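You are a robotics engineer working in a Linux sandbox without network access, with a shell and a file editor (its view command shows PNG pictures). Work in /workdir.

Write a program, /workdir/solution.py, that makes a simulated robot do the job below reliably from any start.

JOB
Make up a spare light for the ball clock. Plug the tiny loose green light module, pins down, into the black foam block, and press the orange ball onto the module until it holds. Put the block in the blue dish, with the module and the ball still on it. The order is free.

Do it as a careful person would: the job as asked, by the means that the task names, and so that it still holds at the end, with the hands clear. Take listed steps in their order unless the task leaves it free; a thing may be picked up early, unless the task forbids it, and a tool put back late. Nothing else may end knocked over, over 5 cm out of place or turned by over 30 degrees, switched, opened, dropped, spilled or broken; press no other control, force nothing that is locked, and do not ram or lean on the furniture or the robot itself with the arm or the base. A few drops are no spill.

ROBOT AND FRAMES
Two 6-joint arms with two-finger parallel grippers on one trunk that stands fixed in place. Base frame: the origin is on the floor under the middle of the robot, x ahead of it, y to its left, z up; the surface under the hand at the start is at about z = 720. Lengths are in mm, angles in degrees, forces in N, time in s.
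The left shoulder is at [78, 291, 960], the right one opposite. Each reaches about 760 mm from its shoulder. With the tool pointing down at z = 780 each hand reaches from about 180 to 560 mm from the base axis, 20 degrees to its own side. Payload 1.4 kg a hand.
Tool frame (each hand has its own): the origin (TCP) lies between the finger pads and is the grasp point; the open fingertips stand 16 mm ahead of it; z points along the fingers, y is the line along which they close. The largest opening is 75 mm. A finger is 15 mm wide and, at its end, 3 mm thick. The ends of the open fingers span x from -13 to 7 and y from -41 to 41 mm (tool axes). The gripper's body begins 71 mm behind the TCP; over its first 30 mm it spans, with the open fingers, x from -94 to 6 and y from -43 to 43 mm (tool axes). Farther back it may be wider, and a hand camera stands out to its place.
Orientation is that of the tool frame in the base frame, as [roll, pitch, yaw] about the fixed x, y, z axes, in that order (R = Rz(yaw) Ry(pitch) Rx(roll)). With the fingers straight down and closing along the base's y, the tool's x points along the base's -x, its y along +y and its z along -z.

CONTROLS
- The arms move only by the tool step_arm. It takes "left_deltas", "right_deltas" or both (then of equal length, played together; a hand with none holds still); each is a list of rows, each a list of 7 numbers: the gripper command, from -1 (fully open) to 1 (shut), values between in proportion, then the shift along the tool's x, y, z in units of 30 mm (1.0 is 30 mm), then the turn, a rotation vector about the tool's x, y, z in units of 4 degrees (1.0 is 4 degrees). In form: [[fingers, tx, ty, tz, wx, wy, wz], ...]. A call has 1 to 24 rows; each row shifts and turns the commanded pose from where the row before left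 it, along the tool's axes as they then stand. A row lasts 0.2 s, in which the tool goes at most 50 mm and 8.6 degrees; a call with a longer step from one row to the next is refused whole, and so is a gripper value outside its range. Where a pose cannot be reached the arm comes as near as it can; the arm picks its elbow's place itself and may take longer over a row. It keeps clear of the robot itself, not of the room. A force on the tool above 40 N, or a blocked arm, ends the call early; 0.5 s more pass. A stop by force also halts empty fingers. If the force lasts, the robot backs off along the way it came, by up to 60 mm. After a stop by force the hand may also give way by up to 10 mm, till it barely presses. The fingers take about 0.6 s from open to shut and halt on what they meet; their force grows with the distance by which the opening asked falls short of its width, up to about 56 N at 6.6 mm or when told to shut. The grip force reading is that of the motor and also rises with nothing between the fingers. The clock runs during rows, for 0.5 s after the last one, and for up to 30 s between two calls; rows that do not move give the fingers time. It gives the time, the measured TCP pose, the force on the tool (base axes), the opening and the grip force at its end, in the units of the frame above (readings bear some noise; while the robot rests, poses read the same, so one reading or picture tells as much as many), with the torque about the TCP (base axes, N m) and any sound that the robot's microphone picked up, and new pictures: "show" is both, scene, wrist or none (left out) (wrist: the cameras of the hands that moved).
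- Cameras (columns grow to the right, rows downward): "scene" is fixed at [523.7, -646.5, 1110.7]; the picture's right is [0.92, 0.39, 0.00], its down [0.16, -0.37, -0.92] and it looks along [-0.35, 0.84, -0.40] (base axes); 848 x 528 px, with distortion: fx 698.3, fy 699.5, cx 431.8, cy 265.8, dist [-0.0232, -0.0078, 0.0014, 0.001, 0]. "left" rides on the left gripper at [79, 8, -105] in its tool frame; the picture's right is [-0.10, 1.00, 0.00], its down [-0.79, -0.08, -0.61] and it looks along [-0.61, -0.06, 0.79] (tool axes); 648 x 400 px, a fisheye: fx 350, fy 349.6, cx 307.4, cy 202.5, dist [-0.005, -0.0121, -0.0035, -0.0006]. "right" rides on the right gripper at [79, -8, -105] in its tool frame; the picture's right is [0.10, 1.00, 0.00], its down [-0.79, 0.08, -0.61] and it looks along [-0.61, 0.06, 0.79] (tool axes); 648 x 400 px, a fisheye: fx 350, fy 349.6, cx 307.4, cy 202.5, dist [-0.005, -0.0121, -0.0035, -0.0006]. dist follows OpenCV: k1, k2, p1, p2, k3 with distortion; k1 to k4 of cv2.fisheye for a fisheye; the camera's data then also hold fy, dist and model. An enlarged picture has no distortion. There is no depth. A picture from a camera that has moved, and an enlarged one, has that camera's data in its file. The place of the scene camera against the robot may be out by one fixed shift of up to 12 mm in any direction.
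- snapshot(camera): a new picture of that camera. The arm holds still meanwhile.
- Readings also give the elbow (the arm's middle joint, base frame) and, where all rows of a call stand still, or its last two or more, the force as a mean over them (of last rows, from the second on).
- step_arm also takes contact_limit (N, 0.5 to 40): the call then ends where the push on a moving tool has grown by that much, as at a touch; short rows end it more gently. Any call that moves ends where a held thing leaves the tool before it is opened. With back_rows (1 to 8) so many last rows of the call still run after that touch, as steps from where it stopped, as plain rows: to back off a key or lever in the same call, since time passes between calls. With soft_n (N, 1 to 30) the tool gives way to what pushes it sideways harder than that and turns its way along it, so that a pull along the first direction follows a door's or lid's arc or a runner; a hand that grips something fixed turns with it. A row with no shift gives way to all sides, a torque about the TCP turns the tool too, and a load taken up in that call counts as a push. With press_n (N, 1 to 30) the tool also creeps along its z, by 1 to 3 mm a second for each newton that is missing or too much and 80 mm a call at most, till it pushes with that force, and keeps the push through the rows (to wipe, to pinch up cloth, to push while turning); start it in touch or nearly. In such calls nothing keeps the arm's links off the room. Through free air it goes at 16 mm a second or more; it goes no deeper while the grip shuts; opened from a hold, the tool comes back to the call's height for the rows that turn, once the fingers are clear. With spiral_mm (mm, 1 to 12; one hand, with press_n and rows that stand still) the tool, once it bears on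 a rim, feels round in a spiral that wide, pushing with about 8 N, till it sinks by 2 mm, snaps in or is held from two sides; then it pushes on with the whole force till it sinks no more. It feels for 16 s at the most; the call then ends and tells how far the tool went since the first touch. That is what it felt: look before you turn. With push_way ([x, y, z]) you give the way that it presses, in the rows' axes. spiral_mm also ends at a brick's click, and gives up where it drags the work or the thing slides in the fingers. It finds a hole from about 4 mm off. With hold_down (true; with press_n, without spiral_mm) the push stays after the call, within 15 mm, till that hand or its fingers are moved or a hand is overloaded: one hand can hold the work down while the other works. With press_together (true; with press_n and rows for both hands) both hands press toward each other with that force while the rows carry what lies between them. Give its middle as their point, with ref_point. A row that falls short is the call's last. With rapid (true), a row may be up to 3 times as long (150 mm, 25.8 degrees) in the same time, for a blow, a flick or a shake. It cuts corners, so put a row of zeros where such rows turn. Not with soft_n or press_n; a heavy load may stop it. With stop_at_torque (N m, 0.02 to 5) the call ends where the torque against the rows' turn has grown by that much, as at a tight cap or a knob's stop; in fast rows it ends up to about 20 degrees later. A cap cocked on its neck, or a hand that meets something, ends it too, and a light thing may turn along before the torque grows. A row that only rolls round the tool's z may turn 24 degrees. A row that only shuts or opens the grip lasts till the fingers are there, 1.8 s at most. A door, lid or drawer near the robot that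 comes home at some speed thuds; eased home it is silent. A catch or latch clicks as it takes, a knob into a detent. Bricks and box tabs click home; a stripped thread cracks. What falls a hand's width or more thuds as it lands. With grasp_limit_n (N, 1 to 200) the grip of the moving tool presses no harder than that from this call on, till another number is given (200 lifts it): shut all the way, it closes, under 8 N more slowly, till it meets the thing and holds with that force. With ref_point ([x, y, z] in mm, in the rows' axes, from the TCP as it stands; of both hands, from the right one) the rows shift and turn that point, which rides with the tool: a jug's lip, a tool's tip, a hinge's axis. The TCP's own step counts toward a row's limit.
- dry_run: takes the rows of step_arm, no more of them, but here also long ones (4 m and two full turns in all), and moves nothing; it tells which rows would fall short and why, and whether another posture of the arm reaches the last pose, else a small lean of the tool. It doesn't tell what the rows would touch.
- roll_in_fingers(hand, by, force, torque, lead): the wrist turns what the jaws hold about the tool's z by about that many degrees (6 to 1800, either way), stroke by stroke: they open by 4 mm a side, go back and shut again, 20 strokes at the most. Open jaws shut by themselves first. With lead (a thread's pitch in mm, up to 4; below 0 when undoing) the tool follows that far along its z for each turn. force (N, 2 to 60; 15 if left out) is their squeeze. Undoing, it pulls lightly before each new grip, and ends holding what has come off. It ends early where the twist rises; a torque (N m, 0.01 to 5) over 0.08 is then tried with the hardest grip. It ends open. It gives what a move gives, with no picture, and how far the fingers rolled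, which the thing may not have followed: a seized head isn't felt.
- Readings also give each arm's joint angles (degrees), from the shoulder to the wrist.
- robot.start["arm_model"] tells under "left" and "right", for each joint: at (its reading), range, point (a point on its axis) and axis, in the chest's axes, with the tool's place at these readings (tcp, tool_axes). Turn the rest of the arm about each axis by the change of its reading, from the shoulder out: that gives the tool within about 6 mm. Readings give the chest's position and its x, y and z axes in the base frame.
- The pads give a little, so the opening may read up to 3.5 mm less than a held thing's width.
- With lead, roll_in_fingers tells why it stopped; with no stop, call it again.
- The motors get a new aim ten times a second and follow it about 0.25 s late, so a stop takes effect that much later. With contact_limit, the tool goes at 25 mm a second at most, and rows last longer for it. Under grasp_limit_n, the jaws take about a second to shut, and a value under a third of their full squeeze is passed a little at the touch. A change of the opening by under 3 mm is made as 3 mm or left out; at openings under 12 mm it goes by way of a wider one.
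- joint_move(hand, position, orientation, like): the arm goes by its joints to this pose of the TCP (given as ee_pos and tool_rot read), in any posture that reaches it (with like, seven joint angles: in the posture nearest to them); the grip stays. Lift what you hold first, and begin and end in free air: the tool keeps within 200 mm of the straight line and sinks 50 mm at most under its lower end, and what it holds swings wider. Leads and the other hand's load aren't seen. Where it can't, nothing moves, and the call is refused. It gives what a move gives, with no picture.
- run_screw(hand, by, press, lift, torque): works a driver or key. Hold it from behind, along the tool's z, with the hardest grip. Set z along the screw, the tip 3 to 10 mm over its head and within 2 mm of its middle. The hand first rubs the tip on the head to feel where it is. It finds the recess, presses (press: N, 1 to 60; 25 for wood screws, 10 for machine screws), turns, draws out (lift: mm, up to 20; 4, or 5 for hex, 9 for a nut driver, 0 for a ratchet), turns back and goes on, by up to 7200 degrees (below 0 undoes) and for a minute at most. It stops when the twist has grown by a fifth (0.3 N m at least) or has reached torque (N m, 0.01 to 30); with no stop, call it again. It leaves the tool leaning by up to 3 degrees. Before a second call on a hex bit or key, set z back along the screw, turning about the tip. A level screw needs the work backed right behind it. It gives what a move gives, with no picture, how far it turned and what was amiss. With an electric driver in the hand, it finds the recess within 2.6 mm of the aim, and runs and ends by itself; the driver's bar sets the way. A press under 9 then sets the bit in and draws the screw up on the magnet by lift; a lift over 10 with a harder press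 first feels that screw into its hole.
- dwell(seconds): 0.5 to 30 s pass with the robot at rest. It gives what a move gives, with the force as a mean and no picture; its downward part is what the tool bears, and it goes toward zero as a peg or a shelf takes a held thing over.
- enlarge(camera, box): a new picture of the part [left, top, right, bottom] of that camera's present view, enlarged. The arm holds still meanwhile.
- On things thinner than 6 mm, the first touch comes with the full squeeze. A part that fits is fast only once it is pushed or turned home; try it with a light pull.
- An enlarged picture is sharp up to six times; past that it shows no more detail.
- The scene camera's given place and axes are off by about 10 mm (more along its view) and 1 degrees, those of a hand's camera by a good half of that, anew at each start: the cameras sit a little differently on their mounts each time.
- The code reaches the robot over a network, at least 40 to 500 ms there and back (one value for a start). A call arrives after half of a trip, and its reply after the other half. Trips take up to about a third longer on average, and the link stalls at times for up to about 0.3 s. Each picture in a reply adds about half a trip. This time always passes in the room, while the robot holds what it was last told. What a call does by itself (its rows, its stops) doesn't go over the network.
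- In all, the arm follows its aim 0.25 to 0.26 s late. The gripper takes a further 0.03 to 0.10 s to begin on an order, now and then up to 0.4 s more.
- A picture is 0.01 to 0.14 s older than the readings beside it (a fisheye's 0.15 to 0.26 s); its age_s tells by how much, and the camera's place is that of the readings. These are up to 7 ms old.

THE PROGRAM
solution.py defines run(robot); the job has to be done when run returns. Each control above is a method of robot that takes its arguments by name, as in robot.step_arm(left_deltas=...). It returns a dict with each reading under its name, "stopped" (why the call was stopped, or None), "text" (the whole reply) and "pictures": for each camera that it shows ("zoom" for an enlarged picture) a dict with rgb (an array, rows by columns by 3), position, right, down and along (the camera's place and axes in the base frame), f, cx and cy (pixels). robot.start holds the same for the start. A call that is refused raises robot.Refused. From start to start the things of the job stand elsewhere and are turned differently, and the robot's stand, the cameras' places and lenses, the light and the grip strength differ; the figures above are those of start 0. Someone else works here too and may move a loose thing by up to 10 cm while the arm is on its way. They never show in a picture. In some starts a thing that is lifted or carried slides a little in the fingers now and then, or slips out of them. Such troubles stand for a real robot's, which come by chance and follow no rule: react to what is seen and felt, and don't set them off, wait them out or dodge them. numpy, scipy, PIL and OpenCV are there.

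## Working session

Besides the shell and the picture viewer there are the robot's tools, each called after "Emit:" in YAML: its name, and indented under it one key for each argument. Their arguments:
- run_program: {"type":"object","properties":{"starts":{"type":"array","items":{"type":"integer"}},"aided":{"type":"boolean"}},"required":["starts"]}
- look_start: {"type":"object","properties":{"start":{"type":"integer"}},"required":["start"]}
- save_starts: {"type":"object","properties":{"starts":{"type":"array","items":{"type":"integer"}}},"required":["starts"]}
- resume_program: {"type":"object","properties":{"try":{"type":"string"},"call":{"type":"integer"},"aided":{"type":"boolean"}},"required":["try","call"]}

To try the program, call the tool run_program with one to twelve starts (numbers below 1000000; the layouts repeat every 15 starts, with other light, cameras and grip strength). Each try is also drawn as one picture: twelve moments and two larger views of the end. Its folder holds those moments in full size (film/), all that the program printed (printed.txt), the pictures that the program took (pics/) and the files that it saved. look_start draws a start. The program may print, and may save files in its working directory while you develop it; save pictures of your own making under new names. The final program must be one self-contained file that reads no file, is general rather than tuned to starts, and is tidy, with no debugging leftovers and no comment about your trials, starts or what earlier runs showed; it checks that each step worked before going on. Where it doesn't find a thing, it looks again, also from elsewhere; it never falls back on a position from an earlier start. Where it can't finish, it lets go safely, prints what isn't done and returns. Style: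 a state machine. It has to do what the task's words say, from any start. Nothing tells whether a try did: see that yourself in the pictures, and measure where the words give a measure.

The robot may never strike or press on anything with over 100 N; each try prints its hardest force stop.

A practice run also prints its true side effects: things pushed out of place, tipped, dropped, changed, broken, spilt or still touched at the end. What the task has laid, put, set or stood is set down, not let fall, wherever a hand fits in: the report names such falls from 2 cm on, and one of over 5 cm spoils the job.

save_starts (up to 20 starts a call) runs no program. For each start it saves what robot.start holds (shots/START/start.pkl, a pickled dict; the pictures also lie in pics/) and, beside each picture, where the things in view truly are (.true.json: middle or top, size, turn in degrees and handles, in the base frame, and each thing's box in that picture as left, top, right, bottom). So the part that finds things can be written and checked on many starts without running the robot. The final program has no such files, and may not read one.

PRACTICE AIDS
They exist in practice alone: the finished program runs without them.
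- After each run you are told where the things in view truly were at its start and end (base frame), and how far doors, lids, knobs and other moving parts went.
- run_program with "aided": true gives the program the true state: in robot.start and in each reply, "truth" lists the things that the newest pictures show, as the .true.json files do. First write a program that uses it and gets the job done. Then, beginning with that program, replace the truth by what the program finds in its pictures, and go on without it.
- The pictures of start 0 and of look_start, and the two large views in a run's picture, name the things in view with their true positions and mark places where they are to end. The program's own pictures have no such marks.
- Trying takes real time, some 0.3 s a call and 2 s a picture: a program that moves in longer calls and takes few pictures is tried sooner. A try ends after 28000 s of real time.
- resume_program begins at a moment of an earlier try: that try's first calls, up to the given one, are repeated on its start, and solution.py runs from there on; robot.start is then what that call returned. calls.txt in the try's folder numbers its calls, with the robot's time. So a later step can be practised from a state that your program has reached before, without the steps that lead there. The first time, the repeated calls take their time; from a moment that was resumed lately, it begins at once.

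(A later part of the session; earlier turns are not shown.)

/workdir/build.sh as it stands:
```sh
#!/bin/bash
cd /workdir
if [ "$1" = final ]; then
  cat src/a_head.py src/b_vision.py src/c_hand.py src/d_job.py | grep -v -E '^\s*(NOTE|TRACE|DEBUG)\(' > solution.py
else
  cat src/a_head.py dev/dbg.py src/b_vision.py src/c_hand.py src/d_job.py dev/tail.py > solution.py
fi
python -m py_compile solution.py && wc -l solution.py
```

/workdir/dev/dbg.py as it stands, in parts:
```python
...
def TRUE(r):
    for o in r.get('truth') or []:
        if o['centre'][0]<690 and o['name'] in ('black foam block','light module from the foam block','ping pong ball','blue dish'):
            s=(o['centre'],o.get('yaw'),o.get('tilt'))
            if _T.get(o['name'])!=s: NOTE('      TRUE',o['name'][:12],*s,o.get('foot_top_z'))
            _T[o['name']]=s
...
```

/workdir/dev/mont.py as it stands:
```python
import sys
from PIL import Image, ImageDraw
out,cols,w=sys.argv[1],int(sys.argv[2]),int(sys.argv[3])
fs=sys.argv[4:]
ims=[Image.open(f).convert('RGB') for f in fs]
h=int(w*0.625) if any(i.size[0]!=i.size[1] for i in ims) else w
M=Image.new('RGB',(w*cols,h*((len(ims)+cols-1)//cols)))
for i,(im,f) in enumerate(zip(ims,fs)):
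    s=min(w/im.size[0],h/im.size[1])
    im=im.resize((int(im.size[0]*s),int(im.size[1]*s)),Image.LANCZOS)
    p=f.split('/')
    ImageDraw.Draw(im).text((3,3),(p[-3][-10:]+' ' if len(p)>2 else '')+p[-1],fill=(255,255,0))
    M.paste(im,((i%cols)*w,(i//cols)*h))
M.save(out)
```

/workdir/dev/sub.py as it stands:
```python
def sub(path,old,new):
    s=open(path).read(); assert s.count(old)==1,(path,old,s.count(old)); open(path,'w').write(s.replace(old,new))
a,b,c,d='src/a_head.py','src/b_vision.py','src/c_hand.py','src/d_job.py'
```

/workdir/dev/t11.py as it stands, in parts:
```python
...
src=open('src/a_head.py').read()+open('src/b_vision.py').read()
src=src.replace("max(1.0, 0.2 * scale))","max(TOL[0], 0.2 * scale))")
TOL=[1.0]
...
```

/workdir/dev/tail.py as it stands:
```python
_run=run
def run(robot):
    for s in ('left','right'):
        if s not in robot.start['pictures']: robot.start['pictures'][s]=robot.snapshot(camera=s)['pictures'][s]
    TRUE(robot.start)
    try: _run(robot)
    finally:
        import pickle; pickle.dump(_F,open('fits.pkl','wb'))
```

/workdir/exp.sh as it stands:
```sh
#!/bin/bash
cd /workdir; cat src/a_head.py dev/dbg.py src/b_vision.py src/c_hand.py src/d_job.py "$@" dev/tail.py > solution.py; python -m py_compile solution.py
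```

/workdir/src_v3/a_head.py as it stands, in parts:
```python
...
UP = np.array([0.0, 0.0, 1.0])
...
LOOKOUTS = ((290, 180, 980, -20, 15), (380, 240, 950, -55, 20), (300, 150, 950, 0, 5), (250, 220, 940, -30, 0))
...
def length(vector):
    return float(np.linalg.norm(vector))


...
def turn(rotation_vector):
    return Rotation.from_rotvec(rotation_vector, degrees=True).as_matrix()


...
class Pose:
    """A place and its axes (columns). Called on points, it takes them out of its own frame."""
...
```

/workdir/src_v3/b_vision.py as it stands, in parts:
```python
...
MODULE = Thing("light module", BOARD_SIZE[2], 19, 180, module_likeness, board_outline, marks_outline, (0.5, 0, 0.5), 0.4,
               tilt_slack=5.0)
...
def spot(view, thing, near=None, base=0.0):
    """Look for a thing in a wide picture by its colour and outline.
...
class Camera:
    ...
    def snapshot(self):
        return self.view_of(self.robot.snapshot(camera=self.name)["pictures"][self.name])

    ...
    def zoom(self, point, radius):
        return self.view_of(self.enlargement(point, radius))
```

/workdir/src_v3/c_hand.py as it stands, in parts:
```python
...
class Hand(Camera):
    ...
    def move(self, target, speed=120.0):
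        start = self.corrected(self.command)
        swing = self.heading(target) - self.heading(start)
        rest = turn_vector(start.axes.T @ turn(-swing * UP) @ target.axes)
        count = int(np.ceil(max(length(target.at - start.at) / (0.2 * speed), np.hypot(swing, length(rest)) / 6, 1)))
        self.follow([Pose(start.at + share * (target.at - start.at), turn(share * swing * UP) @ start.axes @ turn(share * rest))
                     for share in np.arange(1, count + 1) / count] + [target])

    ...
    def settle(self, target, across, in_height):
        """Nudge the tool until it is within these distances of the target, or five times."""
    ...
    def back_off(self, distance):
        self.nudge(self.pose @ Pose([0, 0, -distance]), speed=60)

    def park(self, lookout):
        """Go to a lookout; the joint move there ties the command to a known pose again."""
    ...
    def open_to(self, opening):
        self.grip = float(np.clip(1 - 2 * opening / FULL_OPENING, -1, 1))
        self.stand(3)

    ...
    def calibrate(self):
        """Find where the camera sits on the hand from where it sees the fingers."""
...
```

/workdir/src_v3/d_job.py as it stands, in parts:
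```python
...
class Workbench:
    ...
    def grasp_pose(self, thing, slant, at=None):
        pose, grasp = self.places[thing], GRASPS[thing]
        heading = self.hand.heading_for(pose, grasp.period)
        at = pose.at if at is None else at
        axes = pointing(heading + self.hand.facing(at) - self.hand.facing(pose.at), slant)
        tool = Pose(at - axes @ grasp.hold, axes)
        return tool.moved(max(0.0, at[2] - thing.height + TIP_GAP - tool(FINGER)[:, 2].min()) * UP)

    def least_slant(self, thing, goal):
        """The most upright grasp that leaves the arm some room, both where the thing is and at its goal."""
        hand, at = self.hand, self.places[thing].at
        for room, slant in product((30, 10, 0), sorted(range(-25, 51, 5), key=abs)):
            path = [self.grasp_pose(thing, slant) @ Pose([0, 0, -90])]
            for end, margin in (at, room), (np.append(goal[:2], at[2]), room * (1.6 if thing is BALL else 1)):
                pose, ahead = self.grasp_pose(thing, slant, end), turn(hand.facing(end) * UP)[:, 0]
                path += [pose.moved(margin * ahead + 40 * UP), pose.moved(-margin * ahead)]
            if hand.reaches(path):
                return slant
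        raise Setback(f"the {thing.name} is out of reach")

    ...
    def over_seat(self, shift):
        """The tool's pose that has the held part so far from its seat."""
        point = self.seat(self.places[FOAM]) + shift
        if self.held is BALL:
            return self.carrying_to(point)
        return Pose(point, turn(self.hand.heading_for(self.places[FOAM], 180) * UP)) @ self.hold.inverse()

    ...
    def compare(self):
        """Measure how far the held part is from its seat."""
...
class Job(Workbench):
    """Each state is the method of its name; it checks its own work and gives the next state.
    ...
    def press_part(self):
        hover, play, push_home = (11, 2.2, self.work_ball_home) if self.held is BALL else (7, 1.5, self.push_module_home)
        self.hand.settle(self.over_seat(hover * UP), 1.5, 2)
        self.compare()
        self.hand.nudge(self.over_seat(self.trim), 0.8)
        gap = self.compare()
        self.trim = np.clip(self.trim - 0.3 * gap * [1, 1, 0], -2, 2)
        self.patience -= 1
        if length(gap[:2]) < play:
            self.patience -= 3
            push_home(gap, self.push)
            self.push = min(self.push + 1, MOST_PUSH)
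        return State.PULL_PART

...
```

```bash
cd /workdir && python - <<'E'
exec(open('dev/sub.py').read())
sub(b,"max(1.0, 0.2 * scale))","max(1.5, 0.2 * scale))")
E
awk '/STATE PRESS_PART/{n++} n>=3' runs/052_start209/trace.txt | grep -E "^( [lr] t|gap|STATE PRESS)" | head -48 | sed -E 's/ rot\[[^]]*\]//; s/ w[0-9.]+ g.*//' | tr -s ' ' | cut -c1-100
```

```text
STATE PRESS_PART
 l t247.7 n2 at[462.5 180.2 773. ] lead[-0.5 2. -1.3] Fz0.8
gap [-0.3 -0.2 11.5]
 l t251.0 n5 at[461.1 181.7 761.5] lead[-4.1 1.6 -8.2] Fz3.1
gap [-3.2 0.7 1.6]
 l t254.7 n7 at[461.5 181.1 777.6] lead[ 2.7 -0.3 5.9] Fz-2.2
STATE PRESS_PART
 l t257.8 n4 at[461.2 180.6 769.2] lead[ 0.7 -0.7 -2.5] Fz0.7
 l t259.8 n3 at[462. 181.4 770.4] lead[ 5.2 -1. 6. ] Fz-1.6
 l t261.6 n3 at[462.7 179.4 770.6] lead[ 1.1 -0.6 -1.1] Fz1.3
gap [3.3 0.6 9.4]
 l t265.0 n5 at[462.7 178. 764.4] lead[ -9.1 1.5 -11.3] Fz5.1
gap [1.7 0.4 4.6]
 l t272.1 n24 at[454.5 179. 763.3] lead[-17.1 5.4 -18.1] Fz6.3
 l t275.1 n9 at[452.9 178.3 777.6] lead[ 4.7 -0.3 5.8] Fz-2.5
STATE PRESS_PART
 l t278.2 n4 at[455.8 179. 769.6] lead[ 3.7 0.7 -2.8] Fz1.7
 l t279.9 n2 at[458.6 178.3 770.2] lead[ 2.3 1.1 -3. ] Fz0.8
 l t281.5 n2 at[458.7 178.3 770.2] lead[ 2.8 1.1 -2.7] Fz1.8
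 l t283.1 n2 at[459.7 178. 769.7] lead[ 2.3 1.4 -2. ] Fz1.0
gap [9. 0.8 8.8]
 l t286.3 n5 at[457.5 178.1 764.2] lead[-12.4 3.1 -11.2] Fz3.0
gap [6.2 0.5 3.9]
 l t290.0 n7 at[457.1 178.8 778. ] lead[ 3.5 -1.7 5.9] Fz-2.8
STATE PRESS_PART
 l t293.5 n5 at[449.7 180.7 770.5] lead[-1.9 -0.2 -4.4] Fz1.5
 l t295.5 n3 at[449.3 178.8 770.7] lead[ 2. -1.4 0.1] Fz0.7
 l t297.2 n2 at[449.8 180.7 770.9] lead[ 2.4 -0.1 -1.1] Fz1.2
 l t298.8 n2 at[450.3 179.7 770.9] lead[ 0.9 -0.7 -2.9] Fz1.5
gap [ 1.8 0.7 10.2]
 l t302.3 n5 at[445.9 179.5 761.5] lead[-5.6 0.3 -8.6] Fz3.8
gap [-2.8 0.5 1.7]
 l t306.2 n7 at[446.3 180.2 779. ] lead[ 2.7 -1.7 4.3] Fz-2.4
STATE PRESS_PART
 l t309.3 n4 at[445.6 178.8 770. ] lead[ 0.5 -1.7 -3. ] Fz2.0
 l t311.0 n2 at[446.9 180.5 769.3] lead[ 1.2 -0.9 -1. ] Fz1.3
 l t312.8 n3 at[446.9 178.6 770.7] lead[ 4.7 -3.2 6.6] Fz-2.7
gap [ 0.6 -0.4 8.9]
 l t316.3 n6 at[445.9 180. 761.8] lead[-6. 1.3 -7.8] Fz4.1
gap [-1.7 -0.6 1.8]
 l t323.4 n24 at[448.1 181.1 758.8] lead[-20.4 6.2 -17.6] Fz5.2
 l t326.8 n10 at[446.8 180.9 777.7] lead[ 4.4 -0.8 5.8] Fz-2.1
 l t330.2 n5 at[444.9 181.5 766.3] lead[ 0. 0.4 -3.6] Fz2.5
 l t331.9 n2 at[445.5 180.5 767.1] lead[ 2.6 -2. -1.1] Fz1.6
 l t333.6 n2 at[445.8 181.7 766.6] lead[ 2.9 -0.9 -1.9] Fz1.3
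 l t335.3 n2 at[446.6 180.1 767.3] lead[ 2.2 -2.6 -1.7] Fz1.2
 l t337.4 n4 at[446.3 182.3 760.7] lead[-3.1 0.3 -7.5] Fz3.3
 l t339.2 n2 at[446.9 180.1 760.9] lead[-2.4 -0.9 -9.5] Fz4.9
```

```bash
cd /workdir && python - <<'E'
exec(open('dev/sub.py').read())
sub(d,'''        self.hand.settle(self.over_seat(hover * UP), 1.5, 2)
        self.compare()
        self.hand.nudge''','''        for _ in range(3):
            self.hand.settle(self.over_seat(hover * UP), 1.5, 2)
            if length(self.compare()[:2]) < 2.5:
                break
        self.hand.nudge''')
E
cat > dev/moved.py <<'E'
import re,glob,sys,numpy as np
for d in sorted(glob.glob('/workdir/runs/0[3-9]*')):
    try: L=open(d+'/trace.txt').readlines()
    except: continue
    P={};P0={};st='';held=False;ev=[]
    for l in L:
        if l.startswith('STATE'):
            st=l.split()[1]
            if st in('FETCH_FOAM','PICK_PART','PICK_LIGHT'): P0=dict(P); held=False
        m=re.match(r'\s+TRUE (\w+).+?\[(.+?)\]',l)
        if m: P[m[1]]=np.array(eval(m[2]))
        if 'grasp_limit' in l and not held and P0:
            held=True
            for k in P0:
                if np.linalg.norm(P[k]-P0[k])>25: ev.append(f"{st[:6]} {k} {P[k][:2].astype(int)} "+' '.join(f'{j}:{np.linalg.norm((P[j]-P[k])[:2]):.0f}' for j in P if j!=k and np.linalg.norm((P[j]-P[k])[:2])<130))
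    if ev: print(d.split('/')[-1].replace('_start',':'),*ev,end=' | ')
E
python dev/moved.py
```

```text
034:0 FETCH_ black [357  -4] ping:128 | 034:12 FETCH_ black [472  32] ping:122 | 034:3 FETCH_ black [415 -78] ping:116 | 038:13 FETCH_ black [450  15] ping:97 | 038:19 PICK_P light [301 269]  | 038:5 PICK_P light [359 146]  | 043:101 PICK_P light [279 280]  | 048:100 FETCH_ black [572 207]  | 048:114 FETCH_ black [533  77]  | 048:116 PICK_P light [366 315]  | 050:120 PICK_P light [341 225]  | 050:160 PICK_P light [432  94] black:89 blue:98 | 051:122 FETCH_ black [424  72]  | 051:124 FETCH_ black [435 107]  | 051:128 PICK_P light [455 239]  | 052:203 PICK_P light [296 250]  | 052:204 FETCH_ black [396 -60]  | 052:205 FETCH_ black [556 177]  | 052:207 PICK_P light [314 -44] black:83 | 
```

```bash
cd /workdir && cat > dev/e14.py <<'E'
def run(robot):
    J=Job(robot); h=J.hand=J.hands[0]
    h.open_to(45); h.back_off(70); h.park(LOOKOUTS[0]); h.calibrate()
    v=h.snapshot(); hits=spot(v,MODULE); print([(round(s,2),p[0].at,p[0].yaw) for s,p in hits])
    J.places[MODULE]=Pose([389,59,723],turn(131*UP))
    def save(n,v): cv2.imwrite(n+'.png',cv2.cvtColor(v.rgb,cv2.COLOR_RGB2BGR))
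    save('u0',h.zoom(J.places[MODULE].at,27)); save('u1',J.cameras[2].zoom(J.places[MODULE].at,27))
    for k,gap in enumerate((90,45,20)):
        h.move(J.grasp_pose(MODULE,0)@Pose([0,0,-gap]))
        hits=spot(h.snapshot(),MODULE); print([(round(s,2),p[0].at,p[0].yaw) for s,p in hits])
        if hits: J.places[MODULE]=Pose([*hits[0][1][0].at[:2],723],turn(hits[0][1][0].yaw*UP))
        save(f'u{k+2}',h.zoom(J.places[MODULE].at,27))
E
./exp.sh dev/e14.py
```

```text
(no output)
```

Emit:
resume_program:
  try: "036_start5"
  call: 105
  aided: true

```text
start 5: the program crashed; ended at 116 s after 12 calls; force stops 0; side effects: led spare tipped; picture: runs/053_start5/film.png
truly, at the start (base frame, mm): black foam block middle [508.0, 105.0, 724.0], turned 102.0 degrees; light module from the foam block middle [395.0, 76.0, 724.0], turned -48.0 degrees; blue dish middle [457.0, -146.0, 731.0], turned 121.0 degrees; alkaline cell middle [568.0, 440.0, 729.0], turned -90.0 degrees; sponge middle [600.0, 555.0, 736.0]; alkaline cell middle [588.0, 440.0, 729.0], turned -90.0 degrees; red flat cell tub middle [580.0, 655.0, 745.0], turned -90.0 degrees; small cell tray middle [600.0, 440.0, 726.0], turned -90.0 degrees; rechargeable cell middle [608.0, 440.0, 729.0], turned -90.0 degrees; rechargeable cell middle [628.0, 440.0, 729.0], turned -90.0 degrees; cell tester middle [615.0, 310.0, 733.0], turned -90.0 degrees; tester contact slider middle [597.0, 278.0, 745.0], slid to -0.0 (shut 0.0, open 12.0); ping pong ball middle [580.0, -40.0, 740.0], turned -90.0 degrees
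truly, at the end (base frame, mm): black foam block middle [342.0, -1.0, 724.0], turned 78.0 degrees; light module from the foam block middle [389.0, 59.0, 724.0], turned 131.0 degrees; blue dish middle [457.0, -146.0, 731.0], turned 121.0 degrees; ping pong ball middle [580.0, -40.0, 740.0], turned -90.0 degrees; tester contact slider middle [597.0, 278.0, 745.0], slid to -0.0 (shut 0.0, open 12.0); cell tester middle [615.0, 310.0, 733.0], turned -90.0 degrees; green carrier board middle [645.0, -355.0, 757.0], turned -86.0 degrees
truly, parts that move: tester contact slider slides from 0 (shut) to 12 (open) mm: -0 at the start, -0 to -0 on the way, -0 at the end
[(0.75, array([395.4,  53.3, 734.5]), 134.72763732904164), (0.7, array([565. , 413.3, 730. ]), 4.028410520445792), (0.64, array([656. , 355.9, 714.7]), 0.8291843906541199), (0.63, array([657.1, 318.5, 714.5]), -179.81582572097503)]
Traceback (most recent call last):
  File "solution.py", line 1171, in run
    try: _run(robot)
         ~~~~^^^^^^^
  File "solution.py", line 1160, in run
    save('u0',h.zoom(J.places[MODULE].at,27)); save('u1',J.cameras[2].zoom(J.places[MODULE].at,27))
                                                         ~~~~~~~~~~~~~~~~~^^^^^^^^^^^^^^^^^^^^^^^^
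  File "solution.py", line 464, in zoom
    return self.view_of(self.enlargement(point, radius))
                        ~~~~~~~~~~~~~~~~^^^^^^^^^^^^^^^
  File "solution.py", line 456, in enlargement
    wide = self.view_of(self.robot.start["pictures"][self.name])
                        ~~~~~~~~~~~~~~~~~~~~~~~~~~~~^^^^^^^^^^^
KeyError: 'scene'
```

```bash
cd /workdir && sed -i "s/for s in ('left','right'):/for s in ('left','right','scene'):/" dev/tail.py && ./exp.sh dev/e14.py
```

```text
(no output)
```

Emit:
resume_program:
  try: "036_start5"
  call: 105
  aided: true

```text
start 5: the program ran to its end; ended at 127 s after 26 calls; force stops 0; side effects: led spare tipped; picture: runs/054_start5/film.png
truly, at the start (base frame, mm): black foam block middle [508.0, 105.0, 724.0], turned 102.0 degrees; light module from the foam block middle [395.0, 76.0, 724.0], turned -48.0 degrees; blue dish middle [457.0, -146.0, 731.0], turned 121.0 degrees; alkaline cell middle [568.0, 440.0, 729.0], turned -90.0 degrees; sponge middle [600.0, 555.0, 736.0]; alkaline cell middle [588.0, 440.0, 729.0], turned -90.0 degrees; red flat cell tub middle [580.0, 655.0, 745.0], turned -90.0 degrees; small cell tray middle [600.0, 440.0, 726.0], turned -90.0 degrees; rechargeable cell middle [608.0, 440.0, 729.0], turned -90.0 degrees; rechargeable cell middle [628.0, 440.0, 729.0], turned -90.0 degrees; cell tester middle [615.0, 310.0, 733.0], turned -90.0 degrees; tester contact slider middle [597.0, 278.0, 745.0], slid to -0.0 (shut 0.0, open 12.0); ping pong ball middle [580.0, -40.0, 740.0], turned -90.0 degrees
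truly, at the end (base frame, mm): black foam block middle [342.0, -1.0, 724.0], turned 78.0 degrees; light module from the foam block middle [389.0, 59.0, 724.0], turned 131.0 degrees; blue dish middle [457.0, -146.0, 731.0], turned 121.0 degrees; ping pong ball middle [580.0, -40.0, 740.0], turned -90.0 degrees; tester contact slider middle [597.0, 278.0, 745.0], slid to -0.0 (shut 0.0, open 12.0); cell tester middle [615.0, 310.0, 733.0], turned -90.0 degrees; yellow jumper wire middle [801.0, -6.0, 749.0]; blue jumper wire middle [802.0, -9.0, 753.0]; white jumper wire middle [805.0, -13.0, 756.0]; alkaline cell middle [568.0, 440.0, 729.0], turned -90.0 degrees; teal jumper wire middle [814.0, -3.0, 755.0]; alkaline cell middle [588.0, 440.0, 729.0], turned -90.0 degrees; small cell tray middle [600.0, 440.0, 726.0], turned -90.0 degrees; rechargeable cell middle [608.0, 440.0, 729.0], turned -90.0 degrees; green carrier board middle [645.0, -355.0, 757.0], turned -86.0 degrees; rechargeable cell middle [628.0, 440.0, 729.0], turned -90.0 degrees
truly, parts that move: tester contact slider slides from 0 (shut) to 12 (open) mm: -0 at the start, -0 to -0 on the way, -0 at the end
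[(0.76, array([394.4,  53.5, 736.3]), 134.2311938906044), (0.74, array([630.2, 318.6, 734.3]), 91.56309493083296), (0.65, array([564.9, 412.5, 730.4]), 1.7815688183385088), (0.6, array([629.6, 337.9, 732.3]), 92.06474088625966)]
[(0.95, array([385.6,  53.5, 734.1]), 132.35739523816497), (0.51, array([ 227.1, -181.4,  716.6]), 92.80607943362808)]
[(0.93, array([383.8,  54.6, 736. ]), 133.3943039971296), (np.float64(0.53), array([ 224.3, -125.2,  723.1]), 1.6820597513970443)]
[(0.93, array([382.3,  56.4, 737.1]), 133.6046447994482)]
```

```bash
cd /workdir && python dev/mont.py dev/a.png 3 440 runs/054_start5/u[0-4].png
```

```text
(no output)
```

View /workdir/dev/a.png

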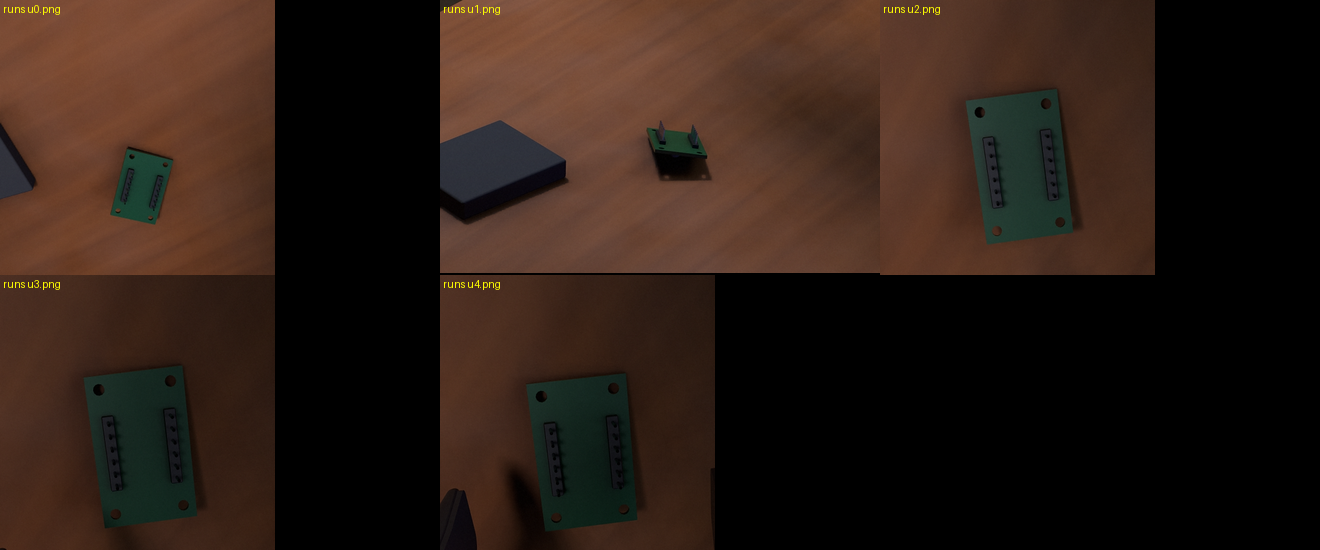

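```bash
cd /workdir && python - <<'E'
exec(open('dev/sub.py').read())
sub(d,"range(-25, 51, 5)","range(-25, 46, 5)")
E
./build.sh
```

```text
1161 solution.py
```

Emit:
run_program:
  starts: [212,213,214,215,216,217,218,219,220,221,222,223]
  aided: true

```text
start 212: the program ran to its end; ended at 322 s after 304 calls; force stops 0; side effects: none; picture: runs/055_start212/film.png
truly, at the start (base frame, mm): black foam block middle [430.0, 14.0, 724.0], turned 63.0 degrees; light module from the foam block middle [372.0, 194.0, 724.0], turned 170.0 degrees; blue dish middle [243.0, -95.0, 731.0], turned 16.0 degrees; ping pong ball middle [480.0, -90.0, 740.0], turned -90.0 degrees; tester contact slider middle [497.0, 228.0, 745.0], slid to -0.0 (shut 0.0, open 12.0); offcut tin middle [635.0, -295.0, 761.0], turned -84.0 degrees; cell tester middle [515.0, 260.0, 733.0], turned -90.0 degrees; yellow jumper wire middle [701.0, -56.0, 749.0]; green carrier board middle [545.0, -405.0, 757.0], turned -86.0 degrees; alkaline cell middle [468.0, 390.0, 729.0], turned -90.0 degrees; alkaline cell middle [488.0, 390.0, 729.0], turned -90.0 degrees; red timekeeper module middle [732.0, -122.0, 734.0], turned -104.0 degrees; ping pong ball middle [742.0, -89.0, 755.0], turned -104.0 degrees; small cell tray middle [500.0, 390.0, 726.0], turned -90.0 degrees; rechargeable cell middle [508.0, 390.0, 729.0], turned -90.0 degrees; hour light module middle [742.0, -89.0, 736.0], turned -104.0 degrees
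truly, at the end (base frame, mm): black foam block middle [242.0, -96.0, 726.0], turned 61.0 degrees; light module from the foam block middle [242.0, -96.0, 734.0], turned 61.0 degrees; blue dish middle [243.0, -95.0, 731.0], turned 16.0 degrees; ping pong ball middle [242.0, -96.0, 753.0], turned -67.0 degrees; alkaline cell middle [468.0, 390.0, 729.0], turned -90.0 degrees; alkaline cell middle [488.0, 390.0, 729.0], turned -90.0 degrees; tester contact slider middle [497.0, 228.0, 745.0], slid to -0.0 (shut 0.0, open 12.0); small cell tray middle [500.0, 390.0, 726.0], turned -90.0 degrees; rechargeable cell middle [508.0, 390.0, 729.0], turned -90.0 degrees; cell tester middle [515.0, 260.0, 733.0], turned -90.0 degrees; rechargeable cell middle [528.0, 390.0, 729.0], turned -90.0 degrees; sponge middle [500.0, 505.0, 736.0]; green carrier board middle [545.0, -405.0, 757.0], turned -86.0 degrees; offcut tin middle [635.0, -295.0, 761.0], turned -84.0 degrees; red flat cell tub middle [480.0, 605.0, 745.0], turned -90.0 degrees
truly, parts that move: tester contact slider slides from 0 (shut) to 12 (open) mm: -0 at the start, -0 to -0 on the way, -0 at the end; third right parts cabinet drawer slides from 0 (shut) to 125 (open) mm: 0 at the start, 0 to 0 on the way, 0 at the end; bottom right parts cabinet drawer slides from 0 (shut) to 125 (open) mm: 0 at the start, 0 to 0 on the way, 0 at the end
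The spare light stands in the dish.

start 213: the program ran to its end; ended at 231 s after 325 calls; force stops 0; side effects: none; picture: runs/055_start213/film.png
truly, at the start (base frame, mm): black foam block middle [461.0, -111.0, 724.0], turned -136.0 degrees; light module from the foam block middle [327.0, 45.0, 724.0], turned 171.0 degrees; blue dish middle [245.0, -114.0, 731.0], turned -172.0 degrees; ping pong ball middle [530.0, -90.0, 740.0], turned -90.0 degrees; green carrier board middle [595.0, -405.0, 757.0], turned -86.0 degrees; offcut tin middle [685.0, -295.0, 761.0], turned -84.0 degrees; tester contact slider middle [547.0, 228.0, 745.0], slid to -0.0 (shut 0.0, open 12.0); cell tester middle [565.0, 260.0, 733.0], turned -90.0 degrees
truly, at the end (base frame, mm): black foam block middle [245.0, -112.0, 726.0], turned -127.0 degrees; light module from the foam block middle [245.0, -112.0, 734.0], turned -127.0 degrees; blue dish middle [245.0, -114.0, 731.0], turned -172.0 degrees; ping pong ball middle [245.0, -112.0, 753.0], turned -68.0 degrees; alkaline cell middle [518.0, 390.0, 729.0], turned -90.0 degrees; alkaline cell middle [538.0, 390.0, 729.0], turned -90.0 degrees; tester contact slider middle [547.0, 228.0, 745.0], slid to -0.0 (shut 0.0, open 12.0); small cell tray middle [550.0, 390.0, 726.0], turned -90.0 degrees; rechargeable cell middle [558.0, 390.0, 729.0], turned -90.0 degrees; cell tester middle [565.0, 260.0, 733.0], turned -90.0 degrees; rechargeable cell middle [578.0, 390.0, 729.0], turned -90.0 degrees; sponge middle [550.0, 505.0, 736.0]; green carrier board middle [595.0, -405.0, 757.0], turned -86.0 degrees
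truly, parts that move: tester contact slider slides from 0 (shut) to 12 (open) mm: -0 at the start, -0 to -0 on the way, -0 at the end
The spare light stands in the dish.

start 214: the program ran to its end; ended at 321 s after 312 calls; force stops 0; side effects: none; picture: runs/055_start214/film.png
truly, at the start (base frame, mm): black foam block middle [473.0, 59.0, 724.0], turned 124.0 degrees; light module from the foam block middle [363.0, 260.0, 724.0], turned 121.0 degrees; blue dish middle [320.0, -106.0, 731.0], turned -98.0 degrees; ping pong ball middle [480.0, -40.0, 740.0], turned -90.0 degrees; tester contact slider middle [497.0, 278.0, 745.0], slid to -0.0 (shut 0.0, open 12.0); sleeve offcut middle [622.0, -240.0, 757.0], turned -98.0 degrees; cell tester middle [515.0, 310.0, 733.0], turned -90.0 degrees; offcut tin middle [635.0, -245.0, 761.0], turned -84.0 degrees; green carrier board middle [545.0, -355.0, 757.0], turned -86.0 degrees; alkaline cell middle [468.0, 440.0, 729.0], turned -90.0 degrees; blue jumper wire middle [702.0, -9.0, 753.0]; alkaline cell middle [488.0, 440.0, 729.0], turned -90.0 degrees; rechargeable cell middle [508.0, 440.0, 729.0], turned -90.0 degrees; small cell tray middle [500.0, 440.0, 726.0], turned -90.0 degrees; rechargeable cell middle [528.0, 440.0, 729.0], turned -90.0 degrees; red timekeeper module middle [732.0, -72.0, 734.0], turned -104.0 degrees
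truly, at the end (base frame, mm): black foam block middle [322.0, -104.0, 726.0], turned 98.0 degrees; light module from the foam block middle [322.0, -104.0, 734.0], turned 98.0 degrees; blue dish middle [320.0, -106.0, 731.0], turned -98.0 degrees; ping pong ball middle [322.0, -104.0, 753.0], turned -85.0 degrees; tester contact slider middle [497.0, 278.0, 745.0], slid to -0.0 (shut 0.0, open 12.0); alkaline cell middle [468.0, 440.0, 729.0], turned -90.0 degrees; alkaline cell middle [488.0, 440.0, 729.0], turned -90.0 degrees; cell tester middle [515.0, 310.0, 733.0], turned -90.0 degrees; small cell tray middle [500.0, 440.0, 726.0], turned -90.0 degrees; rechargeable cell middle [508.0, 440.0, 729.0], turned -90.0 degrees; green carrier board middle [545.0, -355.0, 757.0], turned -86.0 degrees; rechargeable cell middle [528.0, 440.0, 729.0], turned -90.0 degrees; sleeve offcut middle [622.0, -240.0, 757.0], turned -98.0 degrees; offcut tin middle [635.0, -245.0, 761.0], turned -84.0 degrees; sponge middle [500.0, 555.0, 736.0]
truly, parts that move: tester contact slider slides from 0 (shut) to 12 (open) mm: -0 at the start, -0 to -0 on the way, -0 at the end; third right parts cabinet drawer slides from 0 (shut) to 125 (open) mm: 0 at the start, 0 to 0 on the way, 0 at the end; bottom right parts cabinet drawer slides from 0 (shut) to 125 (open) mm: 0 at the start, 0 to 0 on the way, 0 at the end
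The spare light stands in the dish.

start 215: the program ran to its end; ended at 251 s after 363 calls; force stops 0; side effects: none; picture: runs/055_start215/film.png
truly, at the start (base frame, mm): black foam block middle [508.0, 105.0, 724.0], turned 102.0 degrees; light module from the foam block middle [395.0, 76.0, 724.0], turned -48.0 degrees; blue dish middle [457.0, -146.0, 731.0], turned 121.0 degrees; ping pong ball middle [580.0, -40.0, 740.0], turned -90.0 degrees; alkaline cell middle [568.0, 440.0, 729.0], turned -90.0 degrees; alkaline cell middle [588.0, 440.0, 729.0], turned -90.0 degrees; small cell tray middle [600.0, 440.0, 726.0], turned -90.0 degrees; sponge middle [600.0, 555.0, 736.0]; rechargeable cell middle [608.0, 440.0, 729.0], turned -90.0 degrees
truly, at the end (base frame, mm): black foam block middle [459.0, -147.0, 726.0], turned 54.0 degrees; light module from the foam block middle [459.0, -147.0, 734.0], turned -126.0 degrees; blue dish middle [457.0, -146.0, 731.0], turned 121.0 degrees; ping pong ball middle [459.0, -147.0, 753.0], turned -96.0 degrees; alkaline cell middle [568.0, 440.0, 729.0], turned -90.0 degrees; tester contact slider middle [597.0, 279.0, 745.0], slid to -0.0 (shut 0.0, open 12.0); alkaline cell middle [588.0, 440.0, 729.0], turned -90.0 degrees
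truly, parts that move: tester contact slider slides from 0 (shut) to 12 (open) mm: -0 at the start, -0 to -0 on the way, -0 at the end; black binding post turns from 0 (shut) to 270 (open) degrees: -0 at the start, -0 to -0 on the way, -0 at the end
The spare light stands in the dish.

start 216: the program ran to its end; ended at 403 s after 338 calls; force stops 0; side effects: none; picture: runs/055_start216/film.png
truly, at the start (base frame, mm): black foam block middle [473.0, 29.0, 724.0], turned -87.0 degrees; light module from the foam block middle [364.0, 250.0, 724.0], turned -90.0 degrees; blue dish middle [326.0, -244.0, 731.0], turned -180.0 degrees; tester contact slider middle [547.0, 278.0, 745.0], slid to -0.0 (shut 0.0, open 12.0); cell tester middle [565.0, 310.0, 733.0], turned -90.0 degrees; ping pong ball middle [530.0, -40.0, 740.0], turned -90.0 degrees; alkaline cell middle [518.0, 440.0, 729.0], turned -90.0 degrees; alkaline cell middle [538.0, 440.0, 729.0], turned -90.0 degrees; small cell tray middle [550.0, 440.0, 726.0], turned -90.0 degrees; rechargeable cell middle [558.0, 440.0, 729.0], turned -90.0 degrees; rechargeable cell middle [578.0, 440.0, 729.0], turned -90.0 degrees
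truly, at the end (base frame, mm): black foam block middle [326.0, -244.0, 726.0], turned -131.0 degrees; light module from the foam block middle [326.0, -244.0, 734.0], turned -131.0 degrees; blue dish middle [326.0, -244.0, 731.0], turned -180.0 degrees; ping pong ball middle [326.0, -244.0, 753.0], turned -106.0 degrees; alkaline cell middle [518.0, 440.0, 729.0], turned -90.0 degrees; tester contact slider middle [547.0, 278.0, 745.0], slid to -0.0 (shut 0.0, open 12.0); alkaline cell middle [538.0, 440.0, 729.0], turned -90.0 degrees; green carrier board middle [595.0, -355.0, 757.0], turned -86.0 degrees; cell tester middle [565.0, 310.0, 733.0], turned -90.0 degrees; small cell tray middle [550.0, 440.0, 726.0], turned -90.0 degrees; rechargeable cell middle [558.0, 440.0, 729.0], turned -90.0 degrees; rechargeable cell middle [578.0, 440.0, 729.0], turned -90.0 degrees
truly, parts that move: tester contact slider slides from 0 (shut) to 12 (open) mm: -0 at the start, -0 to -0 on the way, -0 at the end
The spare light stands in the dish.

start 217: the program ran to its end; ended at 1061 s after 1201 calls; force stops 0; side effects: none; picture: runs/055_start217/film.png
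truly, at the start (base frame, mm): black foam block middle [410.0, -49.0, 724.0], turned 163.0 degrees; light module from the foam block middle [316.0, 189.0, 724.0], turned -94.0 degrees; blue dish middle [284.0, -76.0, 731.0], turned -145.0 degrees; tester contact slider middle [497.0, 279.0, 745.0], slid to -0.0 (shut 0.0, open 12.0); ping pong ball middle [480.0, -40.0, 740.0], turned -90.0 degrees; cell tester middle [515.0, 310.0, 733.0], turned -90.0 degrees; alkaline cell middle [468.0, 440.0, 729.0], turned -90.0 degrees; alkaline cell middle [488.0, 440.0, 729.0], turned -90.0 degrees; small cell tray middle [500.0, 440.0, 726.0], turned -90.0 degrees; rechargeable cell middle [508.0, 440.0, 729.0], turned -90.0 degrees; rechargeable cell middle [528.0, 440.0, 729.0], turned -90.0 degrees; green carrier board middle [545.0, -355.0, 757.0], turned -86.0 degrees; offcut tin middle [635.0, -245.0, 761.0], turned -84.0 degrees; ping pong ball middle [765.0, 58.0, 755.0], turned -104.0 degrees; ping pong ball middle [753.0, 8.0, 755.0], turned -104.0 degrees; seconds light module middle [765.0, 58.0, 736.0], turned -104.0 degrees
truly, at the end (base frame, mm): black foam block middle [420.0, -98.0, 724.0], turned 169.0 degrees; light module from the foam block middle [420.0, -98.0, 732.0], turned -10.0 degrees; blue dish middle [284.0, -76.0, 731.0], turned -145.0 degrees; ping pong ball middle [524.0, -57.0, 740.0], turned -125.0 degrees; yellow jumper wire middle [701.0, -6.0, 749.0]; sleeve offcut middle [635.0, -245.0, 757.0], turned -84.0 degrees; offcut tin middle [635.0, -245.0, 761.0], turned -84.0 degrees; sleeve offcut middle [648.0, -250.0, 757.0], turned -70.0 degrees; black jumper wire middle [758.0, -83.0, 775.0]; yellow data wire controller plug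 middle [761.0, -129.0, 803.0], turned -158.0 degrees; ping pong ball middle [753.0, 8.0, 755.0], turned -104.0 degrees; yellow jumper wire middle [771.0, -74.0, 803.0]; white jumper wire middle [772.0, -68.0, 797.0]; clock breadboard middle [765.0, -4.0, 726.0], turned -104.0 degrees; teal jumper wire middle [778.0, -65.0, 802.0]; teal clock wire controller plug middle [775.0, -123.0, 803.0], turned -158.0 degrees
truly, parts that move: tester contact slider slides from 0 (shut) to 12 (open) mm: -0 at the start, -0 to -0 on the way, -0 at the end; second right parts cabinet drawer slides from 0 (shut) to 125 (open) mm: 0 at the start, 0 to 0 on the way, 0 at the end; third right parts cabinet drawer slides from 0 (shut) to 125 (open) mm: 0 at the start, 0 to 0 on the way, 0 at the end; bottom right parts cabinet drawer slides from 0 (shut) to 125 (open) mm: 0 at the start, 0 to 0 on the way, 0 at the end; top right parts cabinet drawer slides from 0 (shut) to 125 (open) mm: 0 at the start, 0 to 0 on the way, 0 at the end; second third parts cabinet drawer slides from 0 (shut) to 125 (open) mm: 0 at the start, 0 to 0 on the way, 0 at the end
BRING_PART: stopped in row 13 (left hand): the held thing left the tool; the commanded pose is now the measured one
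BRING_PART: the foam block is no longer in sight
BRING_PART: the foam block is no longer in sight
BRING_PART: the foam block is no longer in sight
BRING_PART: a pose is out of the left hand's reach
BRING_PART: a pose is out of the left hand's reach
BRING_PART: a pose is out of the left hand's reach
BRING_PART: the foam block is no longer in sight
BRING_PART: a pose is out of the left hand's reach
BRING_PART: a pose is out of the left hand's reach
BRING_PART: the foam block is no longer under the hand
PULL_PART: the ball does not go home
PULL_PART: the ball does not go home
Not done: the ball is not on the module; the block is not in the dish.

start 218: the program ran to its end; ended at 245 s after 345 calls; force stops 0; side effects: none; picture: runs/055_start218/film.png
truly, at the start (base frame, mm): black foam block middle [455.0, 63.0, 724.0], turned -36.0 degrees; light module from the foam block middle [388.0, 216.0, 724.0], turned -98.0 degrees; blue dish middle [429.0, -92.0, 731.0], turned -97.0 degrees; tester contact slider middle [547.0, 329.0, 745.0], slid to -0.0 (shut 0.0, open 12.0); ping pong ball middle [530.0, 10.0, 740.0], turned -90.0 degrees; cell tester middle [565.0, 360.0, 733.0], turned -90.0 degrees; alkaline cell middle [518.0, 490.0, 729.0], turned -90.0 degrees; green carrier board middle [595.0, -305.0, 757.0], turned -86.0 degrees; alkaline cell middle [538.0, 490.0, 729.0], turned -90.0 degrees; small cell tray middle [550.0, 490.0, 726.0], turned -90.0 degrees; rechargeable cell middle [558.0, 490.0, 729.0], turned -90.0 degrees; rechargeable cell middle [578.0, 490.0, 729.0], turned -90.0 degrees; offcut tin middle [685.0, -195.0, 761.0], turned -84.0 degrees; bare copper lead middle [655.0, -280.0, 754.0], turned -70.0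 degrees
truly, at the end (base frame, mm): black foam block middle [430.0, -92.0, 726.0], turned -48.0 degrees; light module from the foam block middle [430.0, -92.0, 734.0], turned -48.0 degrees; blue dish middle [429.0, -92.0, 731.0], turned -97.0 degrees; ping pong ball middle [430.0, -92.0, 753.0], turned -105.0 degrees; tester contact slider middle [547.0, 329.0, 745.0], slid to -0.0 (shut 0.0, open 12.0); cell tester middle [565.0, 360.0, 733.0], turned -90.0 degrees; green carrier board middle [595.0, -305.0, 757.0], turned -86.0 degrees
truly, parts that move: tester contact slider slides from 0 (shut) to 12 (open) mm: -0 at the start, -0 to -0 on the way, -0 at the end
The spare light stands in the dish.

start 219: the program ran to its end; ended at 304 s after 332 calls; force stops 0; side effects: none; picture: runs/055_start219/film.png
truly, at the start (base frame, mm): black foam block middle [473.0, -2.0, 724.0], turned 37.0 degrees; light module from the foam block middle [336.0, 193.0, 724.0], turned -36.0 degrees; blue dish middle [372.0, -262.0, 731.0], turned 118.0 degrees; ping pong ball middle [530.0, -90.0, 740.0], turned -90.0 degrees; tester contact slider middle [547.0, 228.0, 745.0], slid to -0.0 (shut 0.0, open 12.0); green carrier board middle [595.0, -405.0, 757.0], turned -86.0 degrees; cell tester middle [565.0, 260.0, 733.0], turned -90.0 degrees; offcut tin middle [685.0, -295.0, 761.0], turned -84.0 degrees; alkaline cell middle [518.0, 390.0, 729.0], turned -90.0 degrees; alkaline cell middle [538.0, 390.0, 729.0], turned -90.0 degrees; small cell tray middle [550.0, 390.0, 726.0], turned -90.0 degrees; rechargeable cell middle [558.0, 390.0, 729.0], turned -90.0 degrees
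truly, at the end (base frame, mm): black foam block middle [371.0, -263.0, 726.0], turned -10.0 degrees; light module from the foam block middle [371.0, -263.0, 734.0], turned -10.0 degrees; blue dish middle [372.0, -262.0, 731.0], turned 118.0 degrees; ping pong ball middle [371.0, -263.0, 753.0], turned -103.0 degrees; alkaline cell middle [518.0, 390.0, 729.0], turned -90.0 degrees; alkaline cell middle [538.0, 390.0, 729.0], turned -90.0 degrees; tester contact slider middle [547.0, 228.0, 745.0], slid to -0.0 (shut 0.0, open 12.0); small cell tray middle [550.0, 390.0, 726.0], turned -90.0 degrees; rechargeable cell middle [558.0, 390.0, 729.0], turned -90.0 degrees; cell tester middle [565.0, 260.0, 733.0], turned -90.0 degrees; rechargeable cell middle [578.0, 390.0, 729.0], turned -90.0 degrees; green carrier board middle [595.0, -405.0, 757.0], turned -86.0 degrees; sponge middle [550.0, 505.0, 736.0]
truly, parts that move: tester contact slider slides from 0 (shut) to 12 (open) mm: -0 at the start, -0 to -0 on the way, -0 at the end
The spare light stands in the dish.

start 220: the program ran to its end; ended at 373 s after 466 calls; force stops 0; side effects: none; picture: runs/055_start220/film.png
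truly, at the start (base frame, mm): black foam block middle [523.0, 127.0, 724.0], turned -55.0 degrees; light module from the foam block middle [389.0, 146.0, 724.0], turned -15.0 degrees; blue dish middle [362.0, 25.0, 731.0], turned 68.0 degrees; tester contact slider middle [597.0, 328.0, 745.0], slid to -0.0 (shut 0.0, open 12.0); ping pong ball middle [580.0, 10.0, 740.0], turned -90.0 degrees; cell tester middle [615.0, 360.0, 733.0], turned -90.0 degrees; alkaline cell middle [568.0, 490.0, 729.0], turned -90.0 degrees; alkaline cell middle [588.0, 490.0, 729.0], turned -90.0 degrees; small cell tray middle [600.0, 490.0, 726.0], turned -90.0 degrees; rechargeable cell middle [608.0, 490.0, 729.0], turned -90.0 degrees
truly, at the end (base frame, mm): black foam block middle [364.0, 29.0, 726.0], turned -59.0 degrees; light module from the foam block middle [364.0, 29.0, 734.0], turned -59.0 degrees; blue dish middle [362.0, 25.0, 731.0], turned 68.0 degrees; ping pong ball middle [364.0, 29.0, 753.0], turned -71.0 degrees; tester contact slider middle [597.0, 328.0, 745.0], slid to -0.0 (shut 0.0, open 12.0); green carrier board middle [645.0, -305.0, 757.0], turned -86.0 degrees; alkaline cell middle [568.0, 490.0, 729.0], turned -90.0 degrees
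truly, parts that move: tester contact slider slides from 0 (shut) to 12 (open) mm: -0 at the start, -0 to -0 on the way, -0 at the end; black binding post turns from 0 (shut) to 270 (open) degrees: -0 at the start, -0 to -0 on the way, -0 at the end
The spare light stands in the dish.

start 221: the program ran to its end; ended at 179 s after 277 calls; force stops 0; side effects: none; picture: runs/055_start221/film.png
truly, at the start (base frame, mm): black foam block middle [436.0, 113.0, 724.0], turned 2.0 degrees; light module from the foam block middle [337.0, 232.0, 724.0], turned -139.0 degrees; blue dish middle [374.0, -150.0, 731.0], turned 38.0 degrees; ping pong ball middle [480.0, 10.0, 740.0], turned -90.0 degrees; tester contact slider middle [497.0, 328.0, 745.0], slid to -0.0 (shut 0.0, open 12.0); cell tester middle [515.0, 360.0, 733.0], turned -90.0 degrees; alkaline cell middle [468.0, 490.0, 729.0], turned -90.0 degrees; alkaline cell middle [488.0, 490.0, 729.0], turned -90.0 degrees; yellow jumper wire middle [701.0, 44.0, 749.0]; blue jumper wire middle [702.0, 41.0, 753.0]; rechargeable cell middle [508.0, 490.0, 729.0], turned -90.0 degrees; small cell tray middle [500.0, 490.0, 726.0], turned -90.0 degrees; white jumper wire middle [705.0, 37.0, 756.0]; rechargeable cell middle [528.0, 490.0, 729.0], turned -90.0 degrees; green carrier board middle [545.0, -305.0, 757.0], turned -86.0 degrees
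truly, at the end (base frame, mm): black foam block middle [375.0, -151.0, 726.0], turned -23.0 degrees; light module from the foam block middle [375.0, -151.0, 734.0], turned 157.0 degrees; blue dish middle [374.0, -150.0, 731.0], turned 38.0 degrees; ping pong ball middle [375.0, -151.0, 753.0], turned -105.0 degrees; tester contact slider middle [497.0, 328.0, 745.0], slid to -0.0 (shut 0.0, open 12.0); green carrier board middle [545.0, -305.0, 757.0], turned -86.0 degrees; alkaline cell middle [468.0, 490.0, 729.0], turned -90.0 degrees; cell tester middle [515.0, 360.0, 733.0], turned -90.0 degrees; alkaline cell middle [488.0, 490.0, 729.0], turned -90.0 degrees; small cell tray middle [500.0, 490.0, 726.0], turned -90.0 degrees; rechargeable cell middle [508.0, 490.0, 729.0], turned -90.0 degrees; offcut tin middle [635.0, -195.0, 761.0], turned -84.0 degrees; rechargeable cell middle [528.0, 490.0, 729.0], turned -90.0 degrees; soldering iron middle [640.0, -415.0, 787.0], turned 0.0 degrees; sponge middle [500.0, 605.0, 736.0]
truly, parts that move: tester contact slider slides from 0 (shut) to 12 (open) mm: -0 at the start, -0 to -0 on the way, -0 at the end
The spare light stands in the dish.

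start 222: the program ran to its end; ended at 314 s after 336 calls; force stops 0; side effects: none; picture: runs/055_start222/film.png
truly, at the start (base frame, mm): black foam block middle [483.0, -21.0, 724.0], turned -161.0 degrees; light module from the foam block middle [284.0, 19.0, 724.0], turned -122.0 degrees; blue dish middle [366.0, -249.0, 731.0], turned 3.0 degrees; sponge middle [500.0, 505.0, 736.0]; alkaline cell middle [468.0, 390.0, 729.0], turned -90.0 degrees; alkaline cell middle [488.0, 390.0, 729.0], turned -90.0 degrees; rechargeable cell middle [508.0, 390.0, 729.0], turned -90.0 degrees; small cell tray middle [500.0, 390.0, 726.0], turned -90.0 degrees; red flat cell tub middle [480.0, 605.0, 745.0], turned -90.0 degrees; rechargeable cell middle [528.0, 390.0, 729.0], turned -90.0 degrees; green carrier board middle [545.0, -405.0, 757.0], turned -86.0 degrees; ping pong ball middle [480.0, -90.0, 740.0], turned -90.0 degrees; cell tester middle [515.0, 260.0, 733.0], turned -90.0 degrees; tester contact slider middle [497.0, 228.0, 745.0], slid to -0.0 (shut 0.0, open 12.0); offcut tin middle [635.0, -295.0, 761.0], turned -84.0 degrees; top second parts cabinet drawer middle [765.0, 508.0, 968.0], slid to 0.0 (shut 0.0, open 125.0)
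truly, at the end (base frame, mm): black foam block middle [366.0, -250.0, 726.0], turned 175.0 degrees; light module from the foam block middle [366.0, -250.0, 734.0], turned -5.0 degrees; blue dish middle [366.0, -249.0, 731.0], turned 3.0 degrees; ping pong ball middle [366.0, -250.0, 753.0], turned -107.0 degrees; alkaline cell middle [468.0, 390.0, 729.0], turned -90.0 degrees; alkaline cell middle [488.0, 390.0, 729.0], turned -90.0 degrees; tester contact slider middle [497.0, 228.0, 745.0], slid to -0.0 (shut 0.0, open 12.0); small cell tray middle [500.0, 390.0, 726.0], turned -90.0 degrees; rechargeable cell middle [508.0, 390.0, 729.0], turned -90.0 degrees; cell tester middle [515.0, 260.0, 733.0], turned -90.0 degrees; rechargeable cell middle [528.0, 390.0, 729.0], turned -90.0 degrees; sponge middle [500.0, 505.0, 736.0]; green carrier board middle [545.0, -405.0, 757.0], turned -86.0 degrees; offcut tin middle [635.0, -295.0, 761.0], turned -84.0 degrees; red flat cell tub middle [480.0, 605.0, 745.0], turned -90.0 degrees
truly, parts that move: tester contact slider slides from 0 (shut) to 12 (open) mm: -0 at the start, -0 to -0 on the way, -0 at the end; top second parts cabinet drawer slides from 0 (shut) to 125 (open) mm: 0 at the start, 0 to 0 on the way, 0 at the end
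The spare light stands in the dish.

start 223: the program ran to its end; ended at 299 s after 343 calls; force stops 0; side effects: none; picture: runs/055_start223/film.png
truly, at the start (base frame, mm): black foam block middle [449.0, -76.0, 724.0], turned 8.0 degrees; light module from the foam block middle [291.0, 83.0, 724.0], turned 115.0 degrees; blue dish middle [378.0, -211.0, 731.0], turned 33.0 degrees; ping pong ball middle [530.0, -40.0, 740.0], turned -90.0 degrees; green carrier board middle [595.0, -355.0, 757.0], turned -86.0 degrees; offcut tin middle [685.0, -245.0, 761.0], turned -84.0 degrees; tester contact slider middle [547.0, 278.0, 745.0], slid to -0.0 (shut 0.0, open 12.0)
truly, at the end (base frame, mm): black foam block middle [376.0, -212.0, 726.0], turned -4.0 degrees; light module from the foam block middle [376.0, -212.0, 734.0], turned 175.0 degrees; blue dish middle [378.0, -211.0, 731.0], turned 33.0 degrees; ping pong ball middle [376.0, -212.0, 753.0], turned -103.0 degrees; alkaline cell middle [518.0, 440.0, 729.0], turned -90.0 degrees; tester contact slider middle [547.0, 278.0, 745.0], slid to -0.0 (shut 0.0, open 12.0); alkaline cell middle [538.0, 440.0, 729.0], turned -90.0 degrees; green carrier board middle [595.0, -355.0, 757.0], turned -86.0 degrees; cell tester middle [565.0, 310.0, 733.0], turned -90.0 degrees; small cell tray middle [550.0, 440.0, 726.0], turned -90.0 degrees; rechargeable cell middle [558.0, 440.0, 729.0], turned -90.0 degrees; rechargeable cell middle [578.0, 440.0, 729.0], turned -90.0 degrees
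truly, parts that move: tester contact slider slides from 0 (shut) to 12 (open) mm: -0 at the start, -0 to -0 on the way, -0 at the end
The spare light stands in the dish.
```

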